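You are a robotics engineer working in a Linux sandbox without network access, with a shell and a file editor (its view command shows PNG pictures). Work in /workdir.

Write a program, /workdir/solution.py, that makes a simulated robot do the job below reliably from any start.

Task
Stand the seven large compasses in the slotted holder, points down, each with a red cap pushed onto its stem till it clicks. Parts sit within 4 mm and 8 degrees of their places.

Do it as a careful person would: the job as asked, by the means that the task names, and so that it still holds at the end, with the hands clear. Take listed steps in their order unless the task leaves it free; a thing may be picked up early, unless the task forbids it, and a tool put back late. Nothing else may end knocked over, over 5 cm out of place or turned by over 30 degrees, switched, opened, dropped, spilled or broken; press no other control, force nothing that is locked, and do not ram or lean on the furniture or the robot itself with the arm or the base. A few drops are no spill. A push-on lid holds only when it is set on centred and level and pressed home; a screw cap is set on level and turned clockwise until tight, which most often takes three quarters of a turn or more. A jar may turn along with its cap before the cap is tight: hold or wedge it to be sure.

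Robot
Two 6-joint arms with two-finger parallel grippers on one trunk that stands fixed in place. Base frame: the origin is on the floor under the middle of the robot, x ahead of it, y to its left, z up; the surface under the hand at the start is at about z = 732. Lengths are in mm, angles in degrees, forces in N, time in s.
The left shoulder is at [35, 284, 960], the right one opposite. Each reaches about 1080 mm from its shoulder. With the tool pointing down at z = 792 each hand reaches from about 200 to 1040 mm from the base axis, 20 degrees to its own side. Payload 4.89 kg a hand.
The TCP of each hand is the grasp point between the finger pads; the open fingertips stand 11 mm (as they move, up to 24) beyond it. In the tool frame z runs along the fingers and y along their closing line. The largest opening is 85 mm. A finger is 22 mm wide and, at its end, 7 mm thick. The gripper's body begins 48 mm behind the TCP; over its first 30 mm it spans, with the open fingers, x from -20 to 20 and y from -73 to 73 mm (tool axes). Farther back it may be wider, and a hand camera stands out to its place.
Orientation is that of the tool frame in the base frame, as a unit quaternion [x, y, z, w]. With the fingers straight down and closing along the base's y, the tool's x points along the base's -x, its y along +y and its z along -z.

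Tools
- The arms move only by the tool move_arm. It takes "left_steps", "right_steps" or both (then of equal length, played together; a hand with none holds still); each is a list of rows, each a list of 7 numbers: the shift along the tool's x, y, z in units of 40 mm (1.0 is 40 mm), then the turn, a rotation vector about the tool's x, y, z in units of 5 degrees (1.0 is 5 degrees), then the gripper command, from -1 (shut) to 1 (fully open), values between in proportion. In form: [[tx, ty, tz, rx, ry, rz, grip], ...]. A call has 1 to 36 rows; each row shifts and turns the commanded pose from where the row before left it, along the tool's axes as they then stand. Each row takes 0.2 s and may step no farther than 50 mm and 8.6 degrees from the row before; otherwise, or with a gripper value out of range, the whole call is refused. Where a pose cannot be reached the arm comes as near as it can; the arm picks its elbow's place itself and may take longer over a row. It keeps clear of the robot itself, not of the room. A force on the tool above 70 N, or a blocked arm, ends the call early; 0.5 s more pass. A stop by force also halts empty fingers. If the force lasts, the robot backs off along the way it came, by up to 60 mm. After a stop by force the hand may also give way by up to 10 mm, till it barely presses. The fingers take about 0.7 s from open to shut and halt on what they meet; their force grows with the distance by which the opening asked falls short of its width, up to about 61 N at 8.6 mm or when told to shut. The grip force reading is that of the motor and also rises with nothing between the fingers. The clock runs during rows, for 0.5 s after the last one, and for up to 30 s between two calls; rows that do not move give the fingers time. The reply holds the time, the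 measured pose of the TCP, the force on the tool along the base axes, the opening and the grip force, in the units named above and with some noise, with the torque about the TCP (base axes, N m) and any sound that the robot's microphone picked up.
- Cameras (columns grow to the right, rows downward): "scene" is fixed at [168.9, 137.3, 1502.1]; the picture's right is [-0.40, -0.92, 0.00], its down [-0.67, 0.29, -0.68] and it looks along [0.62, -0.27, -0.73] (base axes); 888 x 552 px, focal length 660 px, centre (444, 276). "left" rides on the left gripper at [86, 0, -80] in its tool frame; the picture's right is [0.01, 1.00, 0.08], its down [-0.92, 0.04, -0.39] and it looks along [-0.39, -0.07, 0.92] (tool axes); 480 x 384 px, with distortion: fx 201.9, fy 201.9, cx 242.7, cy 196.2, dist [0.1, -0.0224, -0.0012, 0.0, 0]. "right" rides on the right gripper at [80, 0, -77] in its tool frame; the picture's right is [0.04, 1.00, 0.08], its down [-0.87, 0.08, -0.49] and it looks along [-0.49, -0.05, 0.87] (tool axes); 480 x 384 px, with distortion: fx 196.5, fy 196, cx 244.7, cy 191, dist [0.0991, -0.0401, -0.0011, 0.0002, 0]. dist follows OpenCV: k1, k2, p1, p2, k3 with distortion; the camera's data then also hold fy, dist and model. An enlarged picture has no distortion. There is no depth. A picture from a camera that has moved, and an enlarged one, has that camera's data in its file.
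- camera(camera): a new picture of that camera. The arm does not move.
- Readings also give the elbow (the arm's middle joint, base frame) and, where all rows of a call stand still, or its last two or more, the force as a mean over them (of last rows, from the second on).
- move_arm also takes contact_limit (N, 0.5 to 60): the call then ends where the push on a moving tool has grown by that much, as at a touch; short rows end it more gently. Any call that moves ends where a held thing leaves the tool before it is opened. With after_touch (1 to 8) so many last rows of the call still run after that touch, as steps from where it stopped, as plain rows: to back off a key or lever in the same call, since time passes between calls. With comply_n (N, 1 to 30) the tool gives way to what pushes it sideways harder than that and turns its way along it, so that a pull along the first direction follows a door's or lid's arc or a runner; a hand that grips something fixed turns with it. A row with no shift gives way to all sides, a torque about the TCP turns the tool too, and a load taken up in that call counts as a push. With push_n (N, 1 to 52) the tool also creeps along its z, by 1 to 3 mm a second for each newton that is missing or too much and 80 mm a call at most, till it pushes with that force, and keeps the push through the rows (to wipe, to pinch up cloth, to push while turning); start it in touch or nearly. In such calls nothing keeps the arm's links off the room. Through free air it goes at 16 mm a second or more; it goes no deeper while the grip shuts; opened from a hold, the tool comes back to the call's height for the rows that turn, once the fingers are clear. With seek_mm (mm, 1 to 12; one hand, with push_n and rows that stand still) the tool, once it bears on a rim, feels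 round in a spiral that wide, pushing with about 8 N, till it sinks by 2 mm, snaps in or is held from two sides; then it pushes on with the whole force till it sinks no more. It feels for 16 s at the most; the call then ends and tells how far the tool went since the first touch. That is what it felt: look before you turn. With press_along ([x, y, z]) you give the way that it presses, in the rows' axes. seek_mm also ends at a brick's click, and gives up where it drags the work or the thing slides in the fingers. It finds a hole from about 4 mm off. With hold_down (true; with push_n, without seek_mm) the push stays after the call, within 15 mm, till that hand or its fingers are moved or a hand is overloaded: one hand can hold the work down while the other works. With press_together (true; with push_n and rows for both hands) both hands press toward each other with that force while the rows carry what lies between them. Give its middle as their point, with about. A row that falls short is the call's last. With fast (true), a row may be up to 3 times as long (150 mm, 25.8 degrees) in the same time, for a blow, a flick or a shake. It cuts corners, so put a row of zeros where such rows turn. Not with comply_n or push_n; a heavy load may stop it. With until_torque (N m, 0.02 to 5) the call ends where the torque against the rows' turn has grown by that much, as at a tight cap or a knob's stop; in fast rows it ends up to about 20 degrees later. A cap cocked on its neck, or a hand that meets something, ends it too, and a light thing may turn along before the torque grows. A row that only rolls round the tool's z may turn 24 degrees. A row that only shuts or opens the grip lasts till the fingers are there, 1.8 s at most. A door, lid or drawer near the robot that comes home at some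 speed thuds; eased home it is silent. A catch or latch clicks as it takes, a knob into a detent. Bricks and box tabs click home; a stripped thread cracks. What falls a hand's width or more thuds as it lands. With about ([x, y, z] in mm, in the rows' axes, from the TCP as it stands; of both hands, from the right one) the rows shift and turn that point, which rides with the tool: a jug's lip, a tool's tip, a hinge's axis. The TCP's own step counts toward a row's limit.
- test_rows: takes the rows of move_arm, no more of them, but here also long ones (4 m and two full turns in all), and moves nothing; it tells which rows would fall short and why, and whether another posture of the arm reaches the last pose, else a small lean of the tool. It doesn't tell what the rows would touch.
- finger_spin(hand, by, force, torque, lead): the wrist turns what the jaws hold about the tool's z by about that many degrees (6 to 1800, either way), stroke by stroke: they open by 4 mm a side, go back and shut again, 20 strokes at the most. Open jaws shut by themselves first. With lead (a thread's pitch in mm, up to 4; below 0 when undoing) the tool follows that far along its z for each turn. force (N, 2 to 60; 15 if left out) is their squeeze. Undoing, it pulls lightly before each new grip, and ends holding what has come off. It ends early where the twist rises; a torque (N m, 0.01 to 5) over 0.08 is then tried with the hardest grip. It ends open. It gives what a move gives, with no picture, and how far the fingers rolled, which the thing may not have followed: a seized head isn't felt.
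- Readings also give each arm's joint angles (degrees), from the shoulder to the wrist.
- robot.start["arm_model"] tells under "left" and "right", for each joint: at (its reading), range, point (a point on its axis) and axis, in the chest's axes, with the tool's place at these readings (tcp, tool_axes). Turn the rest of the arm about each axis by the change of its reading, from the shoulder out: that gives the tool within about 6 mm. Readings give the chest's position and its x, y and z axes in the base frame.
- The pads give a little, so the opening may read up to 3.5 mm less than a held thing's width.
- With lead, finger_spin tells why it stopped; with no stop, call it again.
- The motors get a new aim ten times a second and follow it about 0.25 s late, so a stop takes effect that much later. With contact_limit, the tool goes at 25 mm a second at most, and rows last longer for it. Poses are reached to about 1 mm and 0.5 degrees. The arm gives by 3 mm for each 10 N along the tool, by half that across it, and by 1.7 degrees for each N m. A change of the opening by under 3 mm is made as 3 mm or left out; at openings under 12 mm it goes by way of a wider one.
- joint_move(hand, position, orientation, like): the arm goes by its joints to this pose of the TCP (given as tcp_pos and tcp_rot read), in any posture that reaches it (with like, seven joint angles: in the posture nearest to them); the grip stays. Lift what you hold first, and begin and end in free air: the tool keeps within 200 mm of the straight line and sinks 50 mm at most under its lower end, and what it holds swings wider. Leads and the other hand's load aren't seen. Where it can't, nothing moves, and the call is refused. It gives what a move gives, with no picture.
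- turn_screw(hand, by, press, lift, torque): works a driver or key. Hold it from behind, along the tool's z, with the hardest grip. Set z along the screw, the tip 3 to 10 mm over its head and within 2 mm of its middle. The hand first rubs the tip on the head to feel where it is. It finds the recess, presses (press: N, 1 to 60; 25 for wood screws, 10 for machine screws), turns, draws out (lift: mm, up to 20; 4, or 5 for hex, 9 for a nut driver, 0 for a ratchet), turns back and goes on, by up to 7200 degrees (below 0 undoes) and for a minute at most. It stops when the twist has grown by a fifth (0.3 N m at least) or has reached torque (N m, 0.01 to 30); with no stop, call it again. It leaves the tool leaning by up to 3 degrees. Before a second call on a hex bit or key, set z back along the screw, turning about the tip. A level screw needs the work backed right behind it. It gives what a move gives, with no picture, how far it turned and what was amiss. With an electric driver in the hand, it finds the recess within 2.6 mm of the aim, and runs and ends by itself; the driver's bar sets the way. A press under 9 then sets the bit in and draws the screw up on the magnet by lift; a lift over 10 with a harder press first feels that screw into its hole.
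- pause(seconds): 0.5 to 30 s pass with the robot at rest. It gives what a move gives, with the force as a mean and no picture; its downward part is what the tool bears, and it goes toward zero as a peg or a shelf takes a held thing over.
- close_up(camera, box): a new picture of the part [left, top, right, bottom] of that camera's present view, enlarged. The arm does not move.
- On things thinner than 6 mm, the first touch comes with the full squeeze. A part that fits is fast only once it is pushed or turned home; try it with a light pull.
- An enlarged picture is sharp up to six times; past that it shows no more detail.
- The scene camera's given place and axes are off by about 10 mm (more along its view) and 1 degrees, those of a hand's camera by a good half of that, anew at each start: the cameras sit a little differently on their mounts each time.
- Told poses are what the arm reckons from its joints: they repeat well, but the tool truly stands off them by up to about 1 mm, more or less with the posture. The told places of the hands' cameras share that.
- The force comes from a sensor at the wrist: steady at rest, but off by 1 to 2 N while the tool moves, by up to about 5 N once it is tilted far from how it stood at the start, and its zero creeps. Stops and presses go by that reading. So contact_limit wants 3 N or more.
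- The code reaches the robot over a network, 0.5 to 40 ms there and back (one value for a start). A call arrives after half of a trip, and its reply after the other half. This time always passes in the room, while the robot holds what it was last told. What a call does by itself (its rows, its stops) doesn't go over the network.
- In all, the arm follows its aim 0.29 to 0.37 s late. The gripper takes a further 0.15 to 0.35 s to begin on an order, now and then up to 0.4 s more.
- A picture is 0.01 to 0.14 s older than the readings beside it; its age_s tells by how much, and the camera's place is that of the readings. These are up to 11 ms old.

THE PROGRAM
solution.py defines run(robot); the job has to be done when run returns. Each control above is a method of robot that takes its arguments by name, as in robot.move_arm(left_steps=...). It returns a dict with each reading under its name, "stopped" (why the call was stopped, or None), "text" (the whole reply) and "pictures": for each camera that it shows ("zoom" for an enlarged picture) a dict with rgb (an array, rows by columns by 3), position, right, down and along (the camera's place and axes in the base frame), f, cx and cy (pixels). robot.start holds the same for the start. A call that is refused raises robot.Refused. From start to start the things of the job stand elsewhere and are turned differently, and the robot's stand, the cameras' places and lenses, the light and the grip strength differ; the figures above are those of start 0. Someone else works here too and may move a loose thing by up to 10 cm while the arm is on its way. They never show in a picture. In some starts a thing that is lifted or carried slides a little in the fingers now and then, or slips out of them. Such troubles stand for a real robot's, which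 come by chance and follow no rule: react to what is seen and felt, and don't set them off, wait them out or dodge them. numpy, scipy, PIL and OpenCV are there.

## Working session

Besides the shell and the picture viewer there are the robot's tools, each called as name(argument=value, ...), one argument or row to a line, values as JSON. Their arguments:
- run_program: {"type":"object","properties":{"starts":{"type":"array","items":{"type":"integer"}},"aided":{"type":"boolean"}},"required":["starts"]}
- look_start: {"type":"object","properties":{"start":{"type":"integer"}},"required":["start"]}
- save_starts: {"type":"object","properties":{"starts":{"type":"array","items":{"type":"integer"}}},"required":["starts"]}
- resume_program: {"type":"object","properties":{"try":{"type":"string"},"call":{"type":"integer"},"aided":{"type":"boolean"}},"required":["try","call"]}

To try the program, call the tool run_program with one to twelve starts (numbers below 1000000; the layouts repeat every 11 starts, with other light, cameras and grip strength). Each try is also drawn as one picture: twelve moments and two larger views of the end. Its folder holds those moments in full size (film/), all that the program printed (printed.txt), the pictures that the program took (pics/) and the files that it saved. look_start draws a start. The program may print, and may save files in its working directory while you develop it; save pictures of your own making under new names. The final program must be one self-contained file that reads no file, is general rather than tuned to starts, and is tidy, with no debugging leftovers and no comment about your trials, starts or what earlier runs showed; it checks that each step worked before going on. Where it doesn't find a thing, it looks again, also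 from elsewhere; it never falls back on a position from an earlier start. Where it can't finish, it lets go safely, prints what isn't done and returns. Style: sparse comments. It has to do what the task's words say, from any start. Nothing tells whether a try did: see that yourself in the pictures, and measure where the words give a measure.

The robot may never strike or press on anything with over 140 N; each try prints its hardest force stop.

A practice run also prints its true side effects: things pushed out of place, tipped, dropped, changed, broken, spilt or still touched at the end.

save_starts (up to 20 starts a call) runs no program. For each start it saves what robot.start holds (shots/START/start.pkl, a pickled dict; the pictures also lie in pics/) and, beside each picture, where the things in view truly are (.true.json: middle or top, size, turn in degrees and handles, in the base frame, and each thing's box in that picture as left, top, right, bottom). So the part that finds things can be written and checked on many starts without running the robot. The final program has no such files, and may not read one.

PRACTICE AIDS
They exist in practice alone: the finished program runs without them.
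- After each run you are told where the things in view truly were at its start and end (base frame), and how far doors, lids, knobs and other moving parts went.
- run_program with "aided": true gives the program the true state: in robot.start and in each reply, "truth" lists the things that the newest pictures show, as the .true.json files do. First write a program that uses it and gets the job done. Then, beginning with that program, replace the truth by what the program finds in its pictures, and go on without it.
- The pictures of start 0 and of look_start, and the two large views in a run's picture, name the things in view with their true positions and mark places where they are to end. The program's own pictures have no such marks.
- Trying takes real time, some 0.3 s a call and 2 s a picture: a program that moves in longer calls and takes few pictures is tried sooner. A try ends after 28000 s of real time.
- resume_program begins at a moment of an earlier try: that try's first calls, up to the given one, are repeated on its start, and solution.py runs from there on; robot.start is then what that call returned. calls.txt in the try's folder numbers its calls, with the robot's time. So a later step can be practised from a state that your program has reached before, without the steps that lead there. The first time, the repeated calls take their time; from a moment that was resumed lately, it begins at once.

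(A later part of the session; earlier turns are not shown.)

```bash
cd /workdir && cat src/c2_room.py; cat build.sh dev/full.py dev/lib.py dev/sum.sh dev/ed.py
```

```text
# ---------------------------------------------------------------- clearance and paths

def fingertip(opening):
    """How far the fingertips stand beyond the TCP; the fingers swing on parallel links."""
    return np.sqrt(57.0 ** 2 - (opening / 2 - 6.3) ** 2) - 33.0


def row_of_balls(a, b, radius, count):
    return np.c_[np.linspace(a, b, count), np.full(count, radius)]


def place_balls(T, balls):
    return np.c_[apply(T, balls[:, :3]), balls[:, 3]]


@functools.lru_cache(None)
def hand_balls(opening):
    """Spheres that cover the fingers, and the rest of the gripper with its camera, in the tool frame."""
    tip, y = fingertip(opening), opening / 2
    fingers = [row_of_balls((x, s * (y + out), tip - back), (x, s * (y + out), tip - 36), radius, 6)
               for s in (-1, 1) for x, out, back, radius in ((-6.5, 4, 4, 5), (6.5, 4, 4, 5), (0, 8, 9, 7))]
    body = [row_of_balls((0, 0, -110), (0, 0, -140), 40, 2), row_of_balls((45, 0, -122), (65, 0, -112), 11, 2),
            row_of_balls((85, 0, -96), (85, 0, -96), 28, 1)]
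    for s in (-1, 1):
        body += [row_of_balls((0, s * (y + 16), tip - 50), (0, s * 56, -82), 16, 5),
                 row_of_balls((0, s * 15, -78), (0, s * 25, -90), 29, 2),
                 row_of_balls((-41, s * 10, -90), (-41, s * 10, -120), 18, 3)]
        body += [row_of_balls((x, s * (y + 9), tip - 48), (x, s * 13, -70), 10, 5) for x in (-11, 11)]
    return np.vstack(fingers), np.vstack(body)


def finger_boxes(T, opening):
    tip, y = fingertip(opening), opening / 2
    return [(T, (-x, s * (y - 1.2), tip - 45), (x, s * (y + out), tip - back))
            for s in (-1, 1) for x, out, back in ((12, 8.5, 2), (9, 8.5, -1), (8.5, 15, 4))]


def pads_middle(view, opening):
    """Where along the tool's y a hand's own view shows the middle between its pads, by their mirror symmetry."""
    step, y = 0.05, np.arange(-400, 401) * 0.05
    grid = np.stack(np.broadcast_arrays(11.0, y, fingertip(opening) - np.arange(5, 13, 0.2)[:, None]), -1)
    light = np.log(sample(view.colour[..., 1], view.project(apply(view.tool, grid), view.told @ view.camera.mount)).mean(0) + 8)
    slope = np.tanh(30 * ndimage.gaussian_filter1d(light, 4, order=1))
    out, middles = np.arange(int((opening / 2 - 0.2) / step), int((opening / 2 + 7) / step)), np.arange(330, 471)
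    return y[middles[np.argmin((slope[middles[:, None] + out] * slope[middles[:, None] - out]).sum(1))]]


def ball_gap(a, b):
    return (cdist(a[:, :3], b[:, :3]) - a[:, 3:] - b[:, 3]).min()


def balls_hide(balls, eye, points):
    way = points - eye
    to = balls[:, :3] - eye
    t = np.clip(to @ way.T / np.sum(way * way, 1), 0, 1)
    return np.any(norm(to[:, None] - t[..., None] * way) < balls[:, 3:], 0)


class Room:
    """What the arms have to keep clear of. The holder's frame lies on its top, with y toward the front."""

    def __init__(self):
        self.table, self.holder, self.litter = TABLE_GUESS, None, UNSEEN_HEIGHT
        self.solid = self.scenery = self.pegs = Boxes([])
        self.filled = np.zeros(COUNT, bool)

    def furnish(self, holder, leaflet):
        self.holder, self.table, self.litter = holder, holder[2, 3] - HOLDER_HEIGHT, LITTER_HEIGHT
        wood = [(holder, (-170, -16, -26), (170, 16, -0.5))]
        wood += [(holder, (s * 152, -16, -HOLDER_HEIGHT), (s * 170, 16, -20)) for s in (-1, 1)]
        wall = (holder, (-500, -900, -200), (500, -280, 900))
        self.scenery = Boxes(wood + [leaflet])
        self.solid = Boxes(wood + [leaflet, wall])
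        self.pegs = Boxes([(holder, (x - 11, -6, 0), (x + 11, 6, HEAD_LENGTH + 5)) for x in SLOT_X])

    def seat(self, slot):
        """The pose of a compass that stands in this slot."""
        return self.holder @ pose(p=[SLOT_X[slot], 0, HEAD_LENGTH])

    def standing(self, target):
        """The compasses that stand in the holder, but for one at the target."""
        seats = [self.seat(slot) for slot in np.flatnonzero(self.filled)]
        return Boxes([(seat, *box) for seat in seats if norm((seat[:3, 3] - target) * [1, 1, 0.2]) > 20
                      for box in (((-11, -6, -HEAD_LENGTH), (11, 6, -22)), ((-6, -6, -22), (6, 6, 8)),
                                  ((-6, -3, -145), (6, 3, -85)))])

    def screens(self, target):
        return [self.scenery.hide, self.standing(target).hide]

    def gaps(self, arm, q, opening, load=None, low=False):
        """The gap between the arm and the room, and those to the places of the standing compasses.

        With low, the fingers and their knuckles may go down among the things on the table.
        """
        T = arm.chain.forward(q)
        links = arm.chain.balls(q)
        fingers, body = (place_balls(T, balls) for balls in hand_balls(opening))
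        if load is not None:
            fingers = np.vstack([fingers, place_balls(T, load)])
        whole = np.vstack([links + [0, 0, 0, 8], body, fingers])
        high = whole[:-len(fingers)] if low else whole
        high = high + np.outer(low * (norm(high[:, :3] - T[:3, 3]) < 55), [0, 0, 12, 0])
        gap = min((high[:, 2] - high[:, 3])[12:].min() - self.table - self.litter, (body[:, 0] - body[:, 3]).min() - 170,
                  ball_gap(whole[len(links):], links[:22]) - 8, *self.solid.distance(whole[3:]))
        return gap, self.pegs.distance(whole)

    def gap(self, arm, q, opening, load=None, low=False):
        gap, pegs = self.gaps(arm, q, opening, load, low)
        return min([gap, *pegs[self.filled[:len(pegs)]]])

    def route(self, arm, goal, other):
        """Joint waypoints to the pose goal, clear of the room and of the spheres other; None if there are none."""
        start, end = arm.joints, arm.chain.solve(goal)
        if end is None:
            return None

        def gap(q):
            return min(self.gap(arm, q, arm.span, arm.load), ball_gap(arm.balls(q), other) - 25)

        spare = gap(start), gap(end)
        if spare[1] < -1:
            return None

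        def clear(a, b):
            line = np.linspace(a, b, int(np.abs((b - a) * JOINT_REACH).sum() / 12) + 2)[1:]
            for q in (*line[::-5], *line):
                near = [g - 1.5 + np.abs((q - e) * JOINT_REACH).max() / 8 for g, e in zip(spare, (start, end))]
                if gap(q) < min(TRAVEL_GAP, *near):
                    return False
            return True

        def raised(T, shift):
            return arm.chain.solve(moved(T, shift))

        here = arm.pose
        ways = [[]]
        for height in (40, 90, 160, 250):
            for back in (0, 0.4):
                a, b = (raised(T, height * (UP - back * unit(flat(T[:3, 3] - arm.chain.base)))) for T in (here, goal))
                ways += [[a], [b], [a, b], [a, arm.home_joints, b]]
        random = np.random.default_rng(0)
        ways += [[(start + end) / 2 + random.normal(0, [12, 15, 20, 30, 25, 30]) - [0, 12, 0, 0, 0, 0]] for _ in range(60)]
        ways = [[start, *way, end] for way in ways if all(q is not None and arm.chain.slack(q) >= 0 for q in way)]
        for way in sorted(ways, key=lambda way: norm(np.diff(way, axis=0) * JOINT_REACH).sum()):
            if all(clear(a, b) for a, b in zip(way, way[1:])):
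                return way
        return None
#!/bin/bash
cd /workdir; cat src/*.py dev/log.py dev/${1:-full}.py > solution.py; python -m pyflakes solution.py 2>/dev/null | head; python -c "import ast;ast.parse(open('solution.py').read())"
def run(robot):
    _START[0]=robot.start
    job=Job(Spy(robot))
    try: job.run()
    except Exception: print(traceback.format_exc()[-600:]); log(traceback.format_exc())
    dump(); log('real',time.time()-_N[2])
import glob,json,os,sys,time,pickle
from PIL import Image
for f in sorted(glob.glob('/workdir/src/*.py')): exec(compile(open(f).read(),f,'exec'))
np.set_printoptions(precision=2,suppress=True,linewidth=170)
def loadpic(f):
    d=json.load(open(f[:-4]+'.json')); d['rgb']=np.array(Image.open(f).convert('RGB')); return d
exec(open("/workdir/dev/log.py").read()); _OFF[0]=True
def montage(ims,cols,out='/tmp/m.png'):
    w=max(i.shape[1] for i in ims);h=max(i.shape[0] for i in ims)
    M=np.zeros((h*((len(ims)+cols-1)//cols),w*cols,3),np.uint8)
    for k,i in enumerate(ims): M[(k//cols)*h:(k//cols)*h+i.shape[0],(k%cols)*w:(k%cols)*w+i.shape[1]]=i
    Image.fromarray(M).save(out)
def ortho(v,o,a,b,ra,rb,s,g=5,gain=1):
    A,B=np.meshgrid(np.arange(ra[0],ra[1],1/s),np.arange(rb[0],rb[1],1/s))
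    im=np.clip(sample(v.rgb,v.project(o+A[...,None]*a+B[...,None]*b))*float(gain),0,255).astype(np.uint8)
    for x in range(int(np.ceil(ra[0]/g))*g,int(ra[1]),g):
        for y in range(int(np.ceil(rb[0]/g))*g,int(rb[1]),g):
            cv2.drawMarker(im,(int(round((x-ra[0])*s)),int(round((y-rb[0])*s))),(255,0,255) if y else (255,255,0),cv2.MARKER_CROSS,4)
        if x%(2*g)==0: cv2.putText(im,str(x),(int((x-ra[0])*s)-8,10),0,0.35,(255,255,0))
    return im
def cams_of(tag):
    ms,table,H=pickle.load(open(f'/workdir/dev/cal{tag}.pkl','rb')); cs=[]
    for n,(m,w) in zip(('left','right','scene'),ms):
        c=Camera(n);c.mount=m;c.white=w;cs.append(c)
    return (*cs,table,H)
def tri(obs):
    A=np.zeros((3,3));b=np.zeros(3)
    for v,uv in obs:
        d=v.rays(uv);M=np.eye(3)-np.outer(d,d);A+=M;b+=M@v.eye
    return np.linalg.solve(A,b)
def overlay(v,items,gain=1.3):
    im=np.clip(v.rgb*float(gain),0,255).astype(np.uint8)
    for shape,T in items:
        p,n,t=outline(shape,T,v)
        for x,y in np.round(v.project(apply(T,p))).astype(int): im[y,x]=(0,255,0)
    return im
def cal_of(fn):
    ms,H=pickle.load(open(fn,'rb'))[:2]; cs={}
    for n,(m,w) in zip(('scene','right','left'),ms):
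        c=Camera(n);c.mount=m;c.white=w;cs[n]=c
    return cs,H
def bracket_of(shot,name):
    st=pickle.load(open(f'/workdir/shots/{shot}/start.pkl','rb'))
    return inv(pose(Rotation.from_quat(st[name+'_tcp_rot']).as_matrix(),st[name+'_tcp_pos']))@View(Camera(name),st['pictures'][name]).told
def bearings(run,n=11):
    fn=f'/tmp/bear_{run}.pkl'
    cs={k:Camera(k) for k in('scene','left','right')}
    fs=[f for f in sorted(glob.glob(f'/workdir/runs/{run}/pics/*.png')) if 'zoom' not in f and '/000_' not in f][:n]
    views=[View(cs[f[:-4].split('_')[-1]],loadpic(f)) for f in fs]
    for c in cs.values(): balance(c,[v for v in views if v.camera is c],732)
    table,tracks=calibrate(views,732); H=find_holder(views,table)[1]
    front=np.mean([t[0][2] for _,t in tracks],0)-H[:3,3]; H=H@turn(UP,180*(front@H[:3,1]<0))
    return views,table,H
def pics_at(run,call,n=3):
    """picture files of the last n picture calls up to that call number"""
    L=[l.split() for l in open(f'/workdir/runs/{run}/calls.txt') if l[0].isdigit() or l.strip()[0].isdigit()]
    idx=[int(l[0]) for l in L if l[-1] in('camera','close_up')]
    fs=sorted([f for f in glob.glob(f'/workdir/runs/{run}/pics/*.png') if '/000_' not in f],key=lambda f:int(os.path.basename(f).split('_')[0]))
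    return [f for i,f in zip(idx,fs) if i<=call][-n:]
#!/bin/bash
for d in $(ls -d /workdir/runs/$1_* | sort -V); do echo "== $(basename $d) $(tail -1 $d/log.txt) hooks $(grep -c 's   hook' $d/log.txt) moves $(grep -c MOVE $d/log.txt) $(cut -c1-60 $d/printed.txt | head -1)"; grep SETBACK $d/log.txt | sed 's/\[run.* \([a-z_]* [a-z_]*\)\]/[\1]/; s/SETBACK//' | cut -c1-130 | head -${2:-6}; done
def sub(fn,a,b,n=1):
    fn='/workdir/'+(fn if '/' in fn else 'src/'+fn+'.py'); s=open(fn).read(); assert s.count(a)>=1,(fn,a); open(fn,'w').write(s.replace(a,b) if n==0 else s.replace(a,b,n))
def cut(fn,start,end,new):
    fn='/workdir/'+(fn if '/' in fn else 'src/'+fn+'.py'); s=open(fn).read(); i=s.index(start); k=s.index(end,i) if end else len(s); open(fn,'w').write(s[:i]+new+s[k:])
```

```bash
cd /workdir && cat src/b_view.py src/c1_fit.py; cat dev/log.py
```

```text
# ---------------------------------------------------------------- pictures

class Camera:
    """What is learnt about a camera: the error of its told pose, and its colour cast."""

    def __init__(self, name):
        self.name, self.mount, self.white = name, np.eye(4), np.ones(3)


class View:
    def __init__(self, camera, picture):
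        self.camera = camera
        self.shift, self.slack = np.zeros(3), 0.7
        self.screens = []
        self.rgb = np.asarray(picture["rgb"], np.uint8)
        self.size = np.array(self.rgb.shape[1::-1])
        u, _, vt = np.linalg.svd(np.column_stack([picture[k] for k in ("right", "down", "along")]))
        self.told = pose(u @ vt, picture["position"])
        self.f = np.array([picture["f"], picture.get("fy", picture["f"])], float)
        self.centre = np.array([picture["cx"], picture["cy"]]) - 0.5
        self.dist = np.array(picture.get("dist", np.zeros(5)), float)

    @property
    def pose(self):
        return moved(self.told @ self.camera.mount, self.shift)

    @property
    def eye(self):
        return self.pose[:3, 3]

    def project(self, points, T=None):
        p = apply(inv(self.pose if T is None else T), points)
        xy = p[..., :2] / np.maximum(p[..., 2:], 1e-3)
        if self.dist.any():
            k1, k2, p1, p2, k3 = self.dist
            x, y = xy[..., 0], xy[..., 1]
            r2 = np.minimum(x * x + y * y, 3.0)
            gain = 1 + r2 * (k1 + r2 * (k2 + r2 * k3))
            xy = np.stack([x * gain + 2 * p1 * x * y + p2 * (r2 + 2 * x * x),
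                           y * gain + p1 * (r2 + 2 * y * y) + 2 * p2 * x * y], -1)
        return xy * self.f + self.centre

    def rays(self, pixels):
        pixels = np.asarray(pixels, float)
        p = np.ones(pixels.shape[:-1] + (3,))
        p[..., :2] = (pixels - self.centre) / self.f
        for _ in range(12 if self.dist.any() else 0):
            p[..., :2] += 0.8 * (pixels - self.project(p, np.eye(4))) / self.f
        return unit(p @ self.pose[:3, :3].T)

    def on_level(self, pixels, z):
        d = self.rays(pixels)
        return self.eye + d * (z - self.eye[2]) / np.minimum(d[..., 2:], -1e-3)

    def sees(self, points, border=0):
        uv = self.project(points)
        return np.all((uv >= border) & (uv <= self.size - 1 - border), -1)

    def hidden(self, points):
        return np.any([np.zeros(len(points), bool)] + [screen(self.eye, points) for screen in self.screens], 0)

    def scale(self, point):
        """Pixels per millimetre at that point."""
        return self.f[0] / np.maximum(apply(inv(self.pose), point)[..., 2], 1.0)

    def colour(self):
        return cv2.GaussianBlur((self.rgb / self.camera.white).astype(np.float32), (0, 0), 0.6)

    def tones(self):
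        r, g, b = np.moveaxis(self.colour, -1, 0)
        total = r + g + b + 30
        return {"red": np.minimum(r - g, r - 2 * g + b) / total,
                "blue": np.minimum(b - r, 2.5 * (b - g)) / total,
                "wood": np.minimum(r - b, 3 * (g - b)) / total,
                "light": np.log(total)}

    def blobs(self, tone):
        """Patches of that tone, each as an array of its pixels."""
        image = self.tones[tone]
        low, high = {"red": (0.12, 0.2), "blue": (0.09, 0.14)}[tone]
        labels, _ = ndimage.label(image > low)
        found = []
        for i, box in enumerate(ndimage.find_objects(labels)):
            mask = labels[box] == i + 1
            if mask.sum() >= 6 and image[box][mask].max() > high:
                mask &= image[box] > 0.4 * np.percentile(image[box][mask], 85)
                rows, columns = np.nonzero(ndimage.binary_fill_holes(mask))
                found.append(np.c_[columns + box[1].start, rows + box[0].start])
        return found

    def area(self, pixels, z):
        """The size in square millimetres of a patch that lies at height z."""
        middle = pixels.mean(0)
        ray = self.rays([middle, middle + [1, 0], middle + [0, 1]])
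        return len(pixels) * norm(np.cross(ray[1] - ray[0], ray[2] - ray[0])) * norm(self.on_level(middle, z) - self.eye) ** 2

    def spots(self, tone, z):
        """Middles of the whole patches that have the size of a cap (red) or a compass head (blue) at height z."""
        least, most = AREA[tone]
        whole = [p for p in self.blobs(tone) if p.min() > 0 and np.all(p.max(0) < self.size - 1)]
        return np.reshape([p.mean(0) for p in whole if self.rays(p.mean(0))[2] < -0.4 and least < self.area(p, z) < most], (-1, 2))

    def mask(self, tone, z):
        """The patches of that tone, but for those too large to be a few caps or heads."""
        mask = np.zeros(self.rgb.shape[:2], np.float32)
        for pixels in self.blobs(tone):
            mask[pixels[:, 1], pixels[:, 0]] = self.area(pixels, z) < 5 * AREA[tone][1]
        return mask


def sample(image, pixels):
    pixels = np.asarray(pixels, np.float32)
    grid = pixels.reshape(len(pixels), -1, 2)
    values = cv2.remap(image, grid, None, cv2.INTER_LINEAR, borderMode=cv2.BORDER_REPLICATE)
    return values.reshape(pixels.shape[:-1] + image.shape[2:])


def level_grid(z, step):
    x, y = np.meshgrid(np.arange(*WORK_X, step), np.arange(*WORK_Y, step), indexing="ij")
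    return np.stack([x, y, np.full(x.shape, z)], -1)


def in_work_area(p):
    return WORK_X[0] < p[0] < WORK_X[1] and WORK_Y[0] < p[1] < WORK_Y[1]


def balance(camera, views, table):
    """Take the table's colour as grey."""
    grid = level_grid(table, 15).reshape(-1, 3)
    colours = np.vstack([sample(v.rgb, v.project(grid[v.sees(grid)])) for v in views if v.sees(grid).any()]) + 1.0
    colours = colours[colours.sum(1) > 0.7 * np.median(colours.sum(1))]
    camera.white = np.median(colours / colours.mean(1, keepdims=True), 0)


# ---------------------------------------------------------------- calibration

def match_spots(views, table, slack, gate):
    """Group the spots of all views into tracks: (tone, [(view, pixel, place on its level), ...])."""
    seen = []
    for view in views:
        spots = [(tone, uv, view.on_level(uv, table + z)) for tone, z in LEVEL.items()
                 for uv in view.spots(tone, table + z)]
        seen.append((view, [s for s in spots if in_work_area(s[2])]))
    tracks = []
    for view, spots in seen:
        pairs = []
        if spots and tracks:
            places = np.array([np.median([p for _, _, p in t], 0) for _, t in tracks])
            weight = np.array([min(len(t), 3) for _, t in tracks])
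            gaps = places[None] - np.array([s[2] for s in spots])[:, None]
            gaps[np.array([[s[0] != tone for tone, _ in tracks] for s in spots])] = 1e4
            shift = max([np.zeros(3), *gaps[norm(gaps) < slack]], key=lambda s: (
                weight * np.exp(-(norm(gaps - s) / gate) ** 2)).max(1).sum() - norm(s) / 40)
            spots = [(tone, uv, p + shift) for tone, uv, p in spots]
            d = norm(gaps - shift)
            pairs = [(i, j) for i, j in enumerate(d.argmin(1)) if d[i, j] < gate and d[:, j].argmin() == i]
        for i, (tone, uv, p) in enumerate(spots):
            if i in dict(pairs):
                tracks[dict(pairs)[i]][1].append((view, uv, p))
            else:
                tracks.append((tone, [(view, uv, p)]))
    return [t for t in tracks if len(t[1]) >= 3]


def adjust(tracks, table):
    """Bundle adjustment of the cameras' mounts and the tracked points; gives the points and their misfit (mm)."""
    views = list(dict.fromkeys(v for _, t in tracks for v, _, _ in t))
    cameras = list(dict.fromkeys(v.camera for v in views))
    points = np.array([np.median([v.on_level(uv, p[2]) for v, uv, p in t], 0) for _, t in tracks])
    noise = np.array([1.2 if tone == "blue" else 0.4 for tone, _ in tracks])
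    levels, data = points[:, 2].copy(), []
    for view in views:
        index, pixels = zip(*[(j, uv) for j, (_, t) in enumerate(tracks) for v, uv, _ in t if v is view])
        data.append((view, cameras.index(view.camera), np.array(index), view.rays(pixels) @ view.pose[:3, :3]))
    spread = np.array([np.repeat([6, 0.6], 3) * (2 if c.name == "scene" else 1) for c in cameras])

    def misses(x):
        mounts, p = x[:spread.size].reshape(-1, 6), x[spread.size:].reshape(-1, 3)
        return np.vstack([np.cross(apply(inv(v.told @ twist(mounts[c])), p[j]), rays) for v, c, j, rays in data])

    index = np.concatenate([d[2] for d in data])
    x = np.r_[np.ravel([untwist(c.mount) for c in cameras]), points.ravel()]
    for tolerance in (30, 8, 4, 2.5, 2.5):
        weight = 1 / noise[index] / np.hypot(1, norm(misses(x)) / noise[index] / tolerance) ** 2
        x = least_squares(lambda x: np.r_[(misses(x) * weight[:, None]).ravel(), x[:spread.size] / spread.ravel(),
                                          (x[spread.size + 2::3] - levels) / 40], x, method="lm", xtol=1e-4).x
    for camera, mount in zip(cameras, x[:spread.size].reshape(-1, 6)):
        camera.mount = twist(mount)
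    misfit = norm(misses(x))
    return x[spread.size:].reshape(-1, 3), np.array([np.median(misfit[index == j]) for j in range(len(tracks))])


def calibrate(views, table):
    """Set the cameras' mounts from the caps and heads that several views share; gives the table's height."""
    for slack, gate in ((40, 12), (15, 9), (0, 7)):
        tracks = match_spots(views, table, slack, gate)
        if len(tracks) < 4:
            return None, []
        points, misfit = adjust(tracks, table)
        under = points[:, 2] - [LEVEL[tone] for tone, _ in tracks]
        good = (misfit < 3) & (abs(under - table) < 30)
        if good.sum() < 4:
            return None, []
        table = np.median(under[good])
    return table, [t for t, ok in zip(tracks, good) if ok]


def slot_map(view, z):
    """How much each pixel looks like a small dark opening in wood."""
    size = int(max(5, 13 * view.f[0] / max(view.eye[2] - z, 100))) | 1
    disc = cv2.getStructuringElement(cv2.MORPH_ELLIPSE, (size, size))
    dark = cv2.morphologyEx(view.tones["light"], cv2.MORPH_BLACKHAT, disc)
    wood = cv2.blur((view.tones["wood"] > 0.07).astype(np.float32), (size, size))
    return np.minimum(dark, 0.5) * np.clip(4 * wood - 2.6, 0, 1)


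def find_holder(views, table):
    """Rough pose of the row of slots, and how clearly it shows."""
    best = (0, None)
    steps = np.arange(2 * COUNT - 1) / 2 - (COUNT - 1) / 2
    maps = [slot_map(v, table + HOLDER_HEIGHT) for v in views]

    def evidence(points):
        return sum(sample(m, v.project(points)) * v.sees(points) for v, m in zip(views, maps)) / len(views)

    for z in table + HOLDER_HEIGHT + np.array([0, -4, 4, -8, 8]):
        grid = level_grid(z, 3)
        image = cv2.GaussianBlur(evidence(grid), (0, 0), 1.5)
        peak = (image == ndimage.maximum_filter(image, 7)) & (image > 0.01)
        peaks = grid[peak][np.argsort(-image[peak])[:120]]
        i, j = np.nonzero(np.triu(abs(norm(peaks[:, None] - peaks) / (COUNT - 1) / PITCH - 1) < 0.06))
        for a, b in zip(peaks[i], peaks[j]):
            along = (b - a) / (COUNT - 1)
            line = (a + b) / 2 + steps[:, None] * along
            across = np.cross(UP, unit(along))
            e = evidence(line[:, None, None] + np.outer([0, -10, 10], across)[:, None] + np.outer([-6, 0, 6], unit(along))).mean(-1)
            score = np.sort(e[::2, 0] - e[::2, 1:].max(1))[:4].mean() - e[1::2, 0].mean()
            if score > best[0]:
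                best = (score, frame((a + b) / 2, UP, along))
    return best


def find_leaflet(views, holder):
    """A box round the leaflet, which leans back behind the holder: the plane on which the views' marks coincide."""
    step, lean = 4.0, turn(EX, LEAFLET_LEAN)
    u, d, h = np.arange(-480, 481, step), np.arange(0, 220, step), np.arange(20, 280, step)
    foot = holder @ pose(p=[0, 0, -HOLDER_HEIGHT])
    grid = apply(foot, u[:, None, None, None] * EX - d[:, None, None] * EY + h[:, None] * lean[:3, 2])
    total, squares, count = np.zeros((3, *grid.shape[:-1]))
    for view in views:
        size, light, seen = min(view.scale(grid.mean((0, 1, 2))), 2), view.tones["light"], view.sees(grid)
        marks = np.tanh(12 * (cv2.GaussianBlur(light, (0, 0), 2 * size) - cv2.GaussianBlur(light, (0, 0), 5 * size)))
        values = sample(marks, view.project(grid)) * seen
        total, squares, count = total + values, squares + values ** 2, count + seen
    agreement = ((total ** 2 - squares) / np.maximum(count * (count - 1), 6)).mean(-1)
    best = (1.0, (foot @ pose(p=[0, -42, 0]) @ lean, (-450, -200, 0), (450, 0, 350)))
    for yaw, back in itertools.product(np.arange(-14, 14.1, 0.5), np.arange(20, 200, 2)):
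        line = ndimage.map_coordinates(agreement, [np.arange(len(u)), (back - u * np.tan(np.radians(yaw))) / step], order=1)
        run = np.cumsum(line - 0.035)
        end = np.argmax(run - np.minimum.accumulate(run))
        begin = np.argmin(run[:end + 1])
        if run[end] - run[begin] > best[0]:
            spare = max(18, LEAFLET_WIDTH - (u[end] - u[begin]))
            T = foot @ pose(p=[0, 4 - back, 0]) @ turn(UP, yaw) @ lean
            best = (run[end] - run[begin], (T, (u[begin] - spare, -200, 0), (u[end] + spare, 0, 335)))
    log("leaflet", best[0], best[1][1:], untwist(inv(foot) @ best[1][0]))
    return best[1]


def agreed_spots(views, tone, room):
    """Points just over the table at which most of the views that see them show that tone, the likeliest first."""
    heights, radius, step = ((5, 11, 19), 11, 3) if tone == "red" else ((7, 19, 32, 48), 22, 5)
    masks = [v.mask(tone, room.table) for v in views]
    grid = np.array([level_grid(room.table + z, step) for z in heights])
    shape, grid = grid.shape[:-1], grid.reshape(-1, *grid.shape[2:])
    votes = np.array([sample(m, v.project(grid)) * v.sees(grid) for v, m in zip(views, masks)]).reshape(len(views), -1)
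    grid = grid.reshape(-1, 3)
    likely = np.flatnonzero(votes.sum(0) > 1.3)
    shown = np.array([v.sees(grid[likely]) & ~v.hidden(grid[likely]) for v in views])
    agreement = np.zeros(len(grid))
    count = (votes[:, likely] * shown).sum(0)
    agreement[likely] = (count > 1.3) * count / (shown.sum(0) + 0.5)
    agreement = ndimage.gaussian_filter(agreement.reshape(shape), (0, 0.25 * radius / step, 0.25 * radius / step)).ravel()
    spots = []
    for i in likely[np.argsort(-agreement[likely])]:
        if agreement[i] > 0.42 and all(norm(flat(grid[i] - s)) > radius for s in spots):
            spots.append(grid[i])
    return spots[:20]


def bare_spots(views, room, things):
    """Points of the table, and how far the bare table reaches round each: up to where most views show an edge or wood."""
    step = 5
    grid = level_grid(room.table, step)
    points, votes = grid.reshape(-1, 3), 0
    for view in views:
        wood, light = (sample(view.tones[k], view.project(grid)) for k in ("wood", "light"))
        bare = (ndimage.gaussian_gradient_magnitude(light, 1) < 0.025) & (wood < 0.06)
< truncated lines 303-389 >
...[keep]]


def edge_profiles(view, uv, normals, tones, reach):
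    """Along each normal, at whole pixels from -reach to reach: the colour's slope, and whether the tones suit."""
    grid = uv[:, None] + np.arange(-reach - 3, reach + 4)[:, None] * normals[:, None]
    aside = normals[:, None, ::-1] * [1.2, -1.2]
    colour = sum(sample(view.colour, grid + k * aside) for k in (-1, 0, 1)) / 3
    slope = norm(colour[:, 4:-2] - colour[:, 2:-4])
    suits = np.ones(slope.shape)
    for tone in set(tones) - {"metal"}:
        rows = tones == tone
        t = sample(view.tones["light" if tone == "dark" else tone], grid[rows])
        inner, outer = t[:, :-6], t[:, 6:]
        if tone == "dark":
            suits[rows] = np.clip((t[:, 5:-1] - t[:, 1:-5]) / 0.15, 0, 1)
        else:
            suits[rows] = np.clip(inner / 0.05 - 1, 0, 1) * np.clip((0.7 * inner - outer) / 0.07, 0, 1)
    return slope, suits


def edge_planes(shape, T, view, reach):
    """Outline points with an edge within reach (mm), the normals of those edges' planes of sight, and how many sought."""
    points, normals, tones = outline(shape, T, view)
    if not len(points):
        return points, points, 0
    uv = view.project(apply(T, points))
    n = int(np.clip(reach * view.scale(apply(T, points.mean(0))), 2, 60)) + 1
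    slope, suits = edge_profiles(view, uv, normals, tones, n)
    before, here, after = slope[:, :-2], slope[:, 1:-1], slope[:, 2:]
    steps = np.arange(1 - n, n)
    score = (here >= before) * (here > after) * here / (here + 25) * suits[:, 1:-1]
    best = np.arange(len(uv)), (score * np.exp(-0.7 * (steps / n) ** 2)).argmax(1)
    offset = steps[best[1]] + 0.5 * (after - before)[best] / np.maximum((2 * here - before - after)[best], 1e-6)
    found = score[best] > 0.14
    uv, normals = (uv + offset[:, None] * normals)[found], normals[found]
    return points[found], unit(np.cross(view.rays(uv), view.rays(uv + normals[:, ::-1] * [1, -1]))), len(found)


def fit(shape, T, views, spread, reach=2.5):
    """Draw the pose T onto the edges in the views, each of which may shift by about its slack.

    spread is how far the pose may be off (mm and degrees, in its own axes). Gives the pose and,
    for each view, the share of the outline that lies on an edge (nan if too little of it shows).
    """
    first, size = T, 6 + 3 * len(views)
    stiffness = 1 / np.r_[spread, np.repeat([v.slack for v in views], 3)] ** 2
    start = np.ravel([v.shift for v in views])
    for step in (1, 0.7, 0.4, 0.2, 0.1):
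        edges = [edge_planes(shape, T, view, reach * step) for view in views]
        for _ in range(4):
            A = np.diag(stiffness)
            b = -stiffness * np.r_[untwist(inv(first) @ T), np.ravel([v.shift for v in views]) - start]
            shares = []
            for k, (view, (points, planes, sought)) in enumerate(zip(views, edges)):
                world = apply(T, points)
                miss = np.sum(planes * (world - view.eye), 1)
                grain = np.maximum(0.8 / view.scale(world), 0.12)
                weight = 1 / (2 * grain) ** 2 / (1 + (miss / np.maximum(1.5 * grain, reach * step / 2)) ** 2) ** 2
                J = np.zeros((len(points), size))
                J[:, :3] = planes @ T[:3, :3]
                J[:, 3:6] = np.radians(np.cross(points, J[:, :3]))
                J[:, 6 + 3 * k:9 + 3 * k] = -planes
                A += J.T @ (J * weight[:, None])
                b -= J.T @ (miss * weight)
                shares.append(np.sum(np.abs(miss) < 2.5 * grain) / sought if sought >= 12 else np.nan)
            x = np.linalg.solve(A, b)
            T = T @ twist(x[:6])
            for view, shift in zip(views, x[6:].reshape(-1, 3)):
                view.shift = view.shift + shift
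    return T, np.array(shares)


def silhouette(shape, T, view, shrink, size, origin=(0, 0)):
    mask = np.zeros(size, np.uint8)
    for _, corners in shape:
        uv = (view.project(apply(T, corners)) + 0.5) * shrink - 0.5 - origin
        cv2.fillConvexPoly(mask, np.int32(np.clip(uv[hull(uv)], -4000, 4000) * 16), 1, shift=4)
    return mask


def search(shape, guesses, view, radius, taken=()):
    """Slide the silhouette of each guessed pose over the view's patches of its tone, by up to radius (mm).

    Gives for each guess how well it covers them (1 at best, 0.5 if it is hidden) and the pixel at which its middle then lies.
    """
    tone, corners = shape[0][0], np.vstack([c for _, c in shape])
    middle = shape[-1][1].mean(0)
    scale = view.scale(apply(guesses[0], middle))
    shrink = min(1.0, 2.5 / scale)
    image = np.clip((view.tones[tone] - 0.07) / 0.08, 0, 1)
    image = cv2.resize(image, None, fx=shrink, fy=shrink, interpolation=cv2.INTER_AREA)
    for T in taken:
        image[silhouette(shape, T, view, shrink, image.shape) > 0] = 0
    n = int(radius * scale * shrink) + 1
    outlines = np.array([view.project(apply(T, corners)) for T in guesses]) * shrink
    cells = np.moveaxis(np.mgrid[:image.shape[0]:2, :image.shape[1]:2][::-1], 0, -1) + 1.0
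    near = np.all((cells > outlines.min((0, 1)) - n - 6) & (cells < outlines.max((0, 1)) + n + 6), -1)
    shown = np.ones(near.shape, np.float32)
    shown[near] = ~view.hidden(view.eye + view.rays(cells[near] / shrink - 0.5) * norm(apply(guesses[0], middle) - view.eye))
    shown = np.kron(shown, np.ones((2, 2), np.float32))[:image.shape[0], :image.shape[1]]
    image = np.dstack([image - 0.5, image]) * shown[..., None]
    scores, pixels = [], []
    for T, uv in zip(guesses, outlines):
        origin = np.floor(uv.min(0)) - 6
        width, height = np.int32(np.minimum(uv.max(0) - origin + 7, 400))
        inside = silhouette(shape, T, view, shrink, (height, width), origin)
        rim = cv2.dilate(inside, np.ones((9, 9), np.uint8)) - inside
        window = cv2.warpAffine(image, np.c_[np.eye(2), n - origin], (width + 2 * n, height + 2 * n))
        match = cv2.matchTemplate(window, np.float32(np.dstack([inside, -0.6 * rim]) / max(inside.sum(), 1)), cv2.TM_CCORR)
        _, score, _, at = cv2.minMaxLoc(match + 0.5 - 0.02 * np.hypot(*np.mgrid[-n:n + 1, -n:n + 1]) / n)
        scores.append(score)
        pixels.append(view.project(apply(T, middle)) + (np.array(at) - n) / shrink)
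    return np.array(scores), np.array(pixels)


def locate(shape, guesses, views, radius, spread, taken=(), doubts=0.0):
    """The guess that covers the patches best in all views, moved to where their lines of sight meet."""
    results = [search(shape, guesses, view, radius, taken) for view in views]
    best = np.argmax(sum(scores for scores, _ in results) - doubts)
    middle = apply(guesses[best], shape[-1][1].mean(0))
    A, b = np.diag(1 / np.square(spread)), np.zeros(3)
    for view, (scores, pixels) in zip(views, results):
        ray = view.rays(pixels[best])
        across = (np.eye(3) - np.outer(ray, ray)) * np.clip(8 * (scores[best] - 0.5), 0, 1)
        A, b = A + across, b + across @ (view.eye - middle)
    return moved(guesses[best], np.linalg.solve(A, b)), np.array([scores[best] for scores, _ in results])


def anchor(shape, T, view, radius):
    """Shift the view so that the shape at T lies on its patch; tells if there is one."""
    (score,), (pixel,) = search(shape, [T], view, radius)
    ray, to = view.rays(pixel), apply(T, shape[-1][1].mean(0)) - view.eye
    view.shift = view.shift + to - ray * (ray @ to)
    return score > 0.5


def uncertainty(lines):
    """How loosely lines of sight, each as long as its view is sharp, fix a point in the level plane."""
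    return np.trace(np.linalg.inv(sum(np.eye(3) * (r @ r) - np.outer(r, r) for r in lines) + 1e-4 * np.eye(3))[:2, :2])


def swing_legs(T, views):
    """Tilt a compass about its head to where its legs lie on the most edges."""
    pivot = pose(p=[0, 0, -40])
    tilts = np.array([(a, b, 0) for a in np.arange(-2.5, 2.6, 0.1) for b in np.arange(-2.5, 2.6, 0.1)])
    score = -0.01 * norm(tilts) ** 2
    for view in views:
        points, normals, tones = outline(LEGS, T, view)
        if len(points) >= 12:
            uv = view.project(apply(T, points))
            slope, _ = edge_profiles(view, uv, normals, tones, 40)
            rate = [np.sum((view.project(apply(T @ pivot @ turn(axis, 1) @ inv(pivot), points)) - uv) * normals, 1)
                    for axis in (EX, EY)]
            at = np.int32(np.clip(np.round(tilts[:, :2] @ rate) + 40, 0, 80))
            score += (slope / (slope + 15))[np.arange(len(uv)), at].mean(1)
    return T @ pivot @ turn(tilts[score.argmax()], 1) @ inv(pivot)


def fit_compass(T, views, spread, reach=2.5):
    T, shares = fit(HEAD, T, views, spread, reach)
    if not np.any(shares > 0.4):
        return T, shares
    return fit(HEAD + LEGS, swing_legs(T, views), views, spread, 0.7)


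def mouth_evidence(T, view):
    """Which end of a cap the view faces (-1: the one taken for the mouth), how squarely, and how dark a hole it shows."""
    facing = unit(view.eye - T[:3, 3]) @ T[:3, 2]
    end = np.sign(facing)
    rings = apply(T, [circle(end * CAP_LENGTH / 2, r) for r in (1.0, 3.4)])
    if not view.sees(rings, 2).all() or view.hidden(rings[1]).any():
        return end, 0.0, 0.0
    shifts = np.array(list(itertools.product(np.linspace(-1.2, 1.2, 9), repeat=2))) * view.scale(T[:3, 3])
    light = np.log(sample(view.colour[..., 0], view.project(rings) + shifts[:, None, None]) + 10)
    return end, abs(facing), np.max(np.percentile(light[:, 1], 12, axis=1) - light[:, 0].mean(1))

import time, pickle, traceback, glob, os, json
np.set_printoptions(precision=2,suppress=True,linewidth=250)
_N=[0,0,time.time(),0]
_CALLS={}; _SNAPS=[]; _OFF=[False]
def _f(x):
    if isinstance(x,(float,np.floating)): return '%.2f'%x if abs(x)<100 else '%.0f'%x
    if isinstance(x,(list,tuple)): return '['+' '.join(_f(y) for y in x)+']'
    if isinstance(x,np.ndarray): return _f(x.tolist())
    return str(x)
def log(*a):
    if _OFF[0]: return _OFF[0]==2 or print(*[_f(x) for x in a])
    with open('log.txt','a') as f: print('c%d %ds'%(_N[0],_N[3]),*[_f(x) for x in a],file=f)
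def _plain(r): return {k:v for k,v in r.items() if k not in('pictures','arm_model','text','truth')}
class Spy:
    def __init__(s,robot): s._r=robot; s.start=robot.start; s.Refused=robot.Refused; s.now=_plain(robot.start)
    def __getattr__(s,k):
        def call(**kw):
            r=getattr(s._r,k)(**kw); _N[0]+=1
            _N[3]=r.get('time_s',_N[3]); s.now.update(_plain(r))
            if k!='move_arm': _CALLS[_N[0]]=(k,kw.get('camera'),dict(s.now))
            extra=[l for l in r['text'].split('\n') if not l.startswith(('left','right','chest','time','taken')) and 'times; it has' not in l and 'as much as was asked' not in l]
            if extra: log('   TEXT',extra)
            return r
        return call
def keep(views,items):
    from PIL import Image
    ims=[]
    for v in views:
        im=np.clip(v.rgb*1.3,0,255).astype(np.uint8)
        for shape,T in items:
            p,n,t=outline(shape,T,v)
            for x,y in np.round(v.project(apply(T,p))).astype(int): im[y,x]=(0,255,0)
        if im.shape[0]!=384:
            im=im[84:468,204:684] if v.f[0]>3500 else cv2.resize(im,(618,384),interpolation=cv2.INTER_AREA)[:,69:549]
        ims.append(im)
    if ims and _OFF[0]!=2: Image.fromarray(np.hstack(ims)).save(('/tmp/' if _OFF[0] else '')+'k%04d.jpg'%_N[0],quality=90)
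_KINDS={'compass':COMPASSES,'cap':CAPS}
def _wrap():
    f=Eye._view
    def _view(s,p):
        v=f(s,p); v.n=_N[0]; return v
    Eye._view=_view
    g=Room.furnish
    def furnish(s,h,l): s.leaflet=l; g(s,h,l)
    Room.furnish=furnish
    def snap(name):
        m=getattr(Job,name)
        def w(j,*a):
            if not _OFF[0]:
                enc=lambda x:('arm',j.arms.index(x)) if isinstance(x,Arm) else ('kind',x.name) if isinstance(x,Kind) else ('thing',j.things.index(x)) if isinstance(x,Thing) else ('v',x)
                _SNAPS.append(copy.deepcopy(dict(name=name,n=_N[0],args=[enc(x) for x in a],now=_plain(j.arms[0].readings),cal=[(e.mount,e.white) for e in j.eyes],
                  holder=j.room.holder,leaflet=j.room.leaflet,filled=j.room.filled,capped=j.capped,clicked=j.clicked,litter=j.room.litter,tried=j.tried,
                  arms=[(x.opening,x.exit,x.held and (x.held.kind.name,x.held.pose,x.held.source)) for x in j.arms],overview=[v.n for v in j.overview],
                  things=[(t.kind.name,t.pose,[(v.n,v.shift) for v in t.views],t.mouth) for t in j.things])))
            return m(j,*a)
        setattr(Job,name,w)
    for name in 'sight_cap sight_compass glance inspect refresh identify fit_one put_down bring work cap_on stand press_home'.split(): snap(name)
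_wrap()
def dump(): pickle.dump((_CALLS,_SNAPS,{k:v for k,v in _START[0].items() if k!='truth'}),open('snaps.pkl','wb'))
_START=[None]
def loadpic(f):
    from PIL import Image
    d=json.load(open(f[:-4]+'.json')); d['rgb']=np.array(Image.open(f).convert('RGB')); return d
class Record:
    def __init__(s,run):
        s.calls,s.snaps,s.start=pickle.load(open(f'/workdir/runs/{run}/snaps.pkl','rb'))
        fs=sorted([f for f in glob.glob(f'/workdir/runs/{run}/pics/*.png') if '/000_' not in f],key=lambda f:int(os.path.basename(f).split('_')[0]))
        s.files=dict(zip(sorted(s.calls),fs)); s.n=0
    class Refused(Exception): pass
    def close_up(s,camera,box):
        n=s.n+1
        while n in s.calls:
            if s.calls[n][1]==camera: _N[0]=n; return {'pictures':{'zoom':loadpic(s.files[n])}}
            n+=1
        raise LookupError('no picture of '+camera)
    def view(s,j,n,shift=np.zeros(3)):
        j.arms[0].readings.update(s.calls[n][2])
        v=next(e for e in j.eyes if e.name==s.calls[n][1])._view(loadpic(s.files[n])); v.n=n
        v.screens=j.screens(v.eye); v.shift=shift; return v
    def at(s,n,name=None): return next(x for x in s.snaps if x['n']>=n and name in(None,x['name']))
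    def job(s,x,robot=None,full=False):
        if robot: robot.start=s.start
        j=Job(robot or s); s.n=x['n']
        for e,(m,w) in zip(j.eyes,x['cal']): e.mount,e.white=m,w
        j.room.furnish(x['holder'],x['leaflet']); j.room.filled[:]=x['filled']; j.capped[:]=x['capped']; j.clicked[:]=x['clicked']; j.room.litter=x['litter']
        j.tried=x['tried']
        j.things=[Thing(_KINDS[k],T,[s.view(j,*v) for v in vs] if full else [],m) for k,T,vs,m in x['things']]
        if full: j.overview=[s.view(j,n) for n in x['overview']]
        for a,(o,e,h) in zip(j.arms,x['arms']): a.opening,a.exit,a.held=o,e,h and Held(_KINDS[h[0]],*h[1:])
        j.arms[0].readings.update(x['now'])
        return j,[{'arm':j.arms,'kind':_KINDS,'thing':j.things}[t][v] if t!='v' else v for t,v in x['args']]
    def play(s,x,full=False):
        j,a=s.job(x,full=full)
        try: return j,getattr(j,x['name'])(*a)
        except (Setback,LookupError,AttributeError) as e:
            if isinstance(e,AttributeError) and 'move_arm' not in str(e): raise
            log('EXC',repr(e)); return j,e
```

```bash
cd /workdir && grep -n -B14 -A16 "missed" runs/024_start15/log.txt | cut -c1-220; sed -n 140,175p runs/024_start15/calls.txt | tr '\n' ';'
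```

```text
48-c119 173s   settle compass [899 -194 759] [-0.02 -1.00 -0.00] [0.93 1.00 0.82]
49-c121 178s take compass right [12 0 None] 15 depth 8.00 7.75 False [0.20 0.30 -0.10] [-0.60 0.47 -0.07]
50-c122 179s   width 4.80 [-0.10 0.50 0.30]
51-c124 182s   held [r] [0.91] [0.89] [-1.31 -0.23 0.14 1.53 -0.64 2.63]
52-c127 202s bring 20.96 20.96 139 26 [-300 138 12.66] [0.01 -0.98 -0.21]
53-c130 202s   held [s l r] [0.59 0.52 0.85] [0.88 0.88 0.96] [1.43 0.32 -1.49 -0.20 0.26 0.32]
54-c130 202s   off [-0.21 -0.28] [0.29 -0.03 -2.25 -0.10 0.20 0.26]
55-c133 215s   down -0.58 [-0.60 -0.50 2.50]
56-c137 217s   inspect 1 [r l] [0.86 0.73] [0.90 0.55] [-1.88 -0.80 0.78 1.89 0.69 -7.98]
57-c137 217s     cap [0.01 0.00] [0.00 0.00] [0.00 0.00 11.00 0.00 0.00 0.00] True False False
58-c137 217s MOVE [1023 -175 754] right [0 20 180] 4.06 14.06 slot 6
59-c142 234s   settle compass [1025 -215 752] [0.03 -1.00 -0.05] [0.85 0.64]
60-c144 238s take compass right [0 20 180] 16 depth 6.50 7.36 False [-1.50 1.20 1.10] [0.48 0.59 0.80]
61-c145 240s   width 0.00 [-1.40 1.10 1.10]
62:c146 241s SETBACK the fingers missed the compass [run w work w fit_one take]
63-c154 257s   inspect 0 [s r] [0.83 0.91] [0.64 0.89] [1.61 1.24 1.24 -1.46 0.93 -2.27]
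64-c154 257s     cap [0.00 0.04] [0.00 0.00] [0.00 0.00 11.00 0.00 0.00 0.00] True False False
65-c156 257s   inspect 1 [s r] [0.84 0.92] [0.66 0.88] [-1.29 3.39 2.13 -1.77 0.14 1.52]
66-c156 257s     cap [0.00 0.00] [0.00 0.00] [0.00 0.00 11.00 0.00 0.00 0.00] True False False
67-c158 257s   inspect 2 [s r] [0.00 0.03] [0.00 0.02] [0.24 0.43 -0.58 0.31 -0.28 0.22]
68-c158 257s     cap [0.00 0.00] [0.00 0.00] [-0.00 -0.00 -7.00 0.00 0.00 0.00] False False False
69-c160 257s   inspect 3 [s r] [0.81 0.87] [0.68 0.75] [-1.35 4.26 2.17 -1.56 -0.88 -1.51]
70-c160 257s     cap [0.05 0.00] [0.00 0.00] [0.00 0.00 11.00 0.00 0.00 0.00] True False False
71-c161 260s SETBACK the arm fell short [run inspect_holder face vantage reach]
72-c168 272s   inspect 0 [s r] [0.83 0.91] [0.63 0.90] [1.57 1.15 1.19 -1.49 0.96 -2.25]
73-c168 272s     cap [0.00 0.04] [0.00 0.00] [0.00 0.00 11.00 0.00 0.00 0.00] True False False
74-c170 272s   inspect 1 [s r] [0.84 0.92] [0.65 0.88] [-1.32 3.51 2.23 -1.78 0.19 1.34]
75-c170 272s     cap [0.00 0.00] [0.00 0.00] [0.00 0.00 -1.00 0.00 0.00 0.00] True False False
76-c172 272s   inspect 2 [s r] [0.00 0.03] [0.00 0.02] [-0.19 -0.04 0.01 0.04 -0.14 -0.01]
77-c172 272s     cap [0.00 0.00] [0.00 0.00] [0.00 0.00 11.00 0.00 0.00 0.00] False False False
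78-c174 272s   inspect 3 [s r] [0.81 0.86] [0.68 0.76] [-1.22 4.06 2.05 -1.59 -0.75 -1.49]
140 234.1 s move_arm;141 234.1 s close_up;142 234.2 s close_up;143 235.9 s move_arm;144 238.9 s move_arm;145 240.4 s move_arm;146 241.8 s move_arm;147 244.0 s move_arm;148 250.0 s move_arm;149 252.0 s move_arm;150 252.9 s move_arm;151 253.9 s move_arm;152 257.9 s move_arm;153 257.9 s close_up;154 257.9 s close_up;155 258.0 s close_up;156 258.0 s close_up;157 258.2 s close_up;158 258.2 s close_up;159 258.3 s close_up;160 258.3 s close_up;161 260.9 s move_arm;162 265.7 s move_arm;163 266.7 s move_arm;164 267.7 s move_arm;165 268.6 s move_arm;166 272.6 s move_arm;167 272.6 s close_up;168 272.6 s close_up;169 272.7 s close_up;170 272.8 s close_up;171 272.9 s close_up;172 272.9 s close_up;173 273.0 s close_up;174 273.1 s close_up;175 275.6 s move_arm;
```

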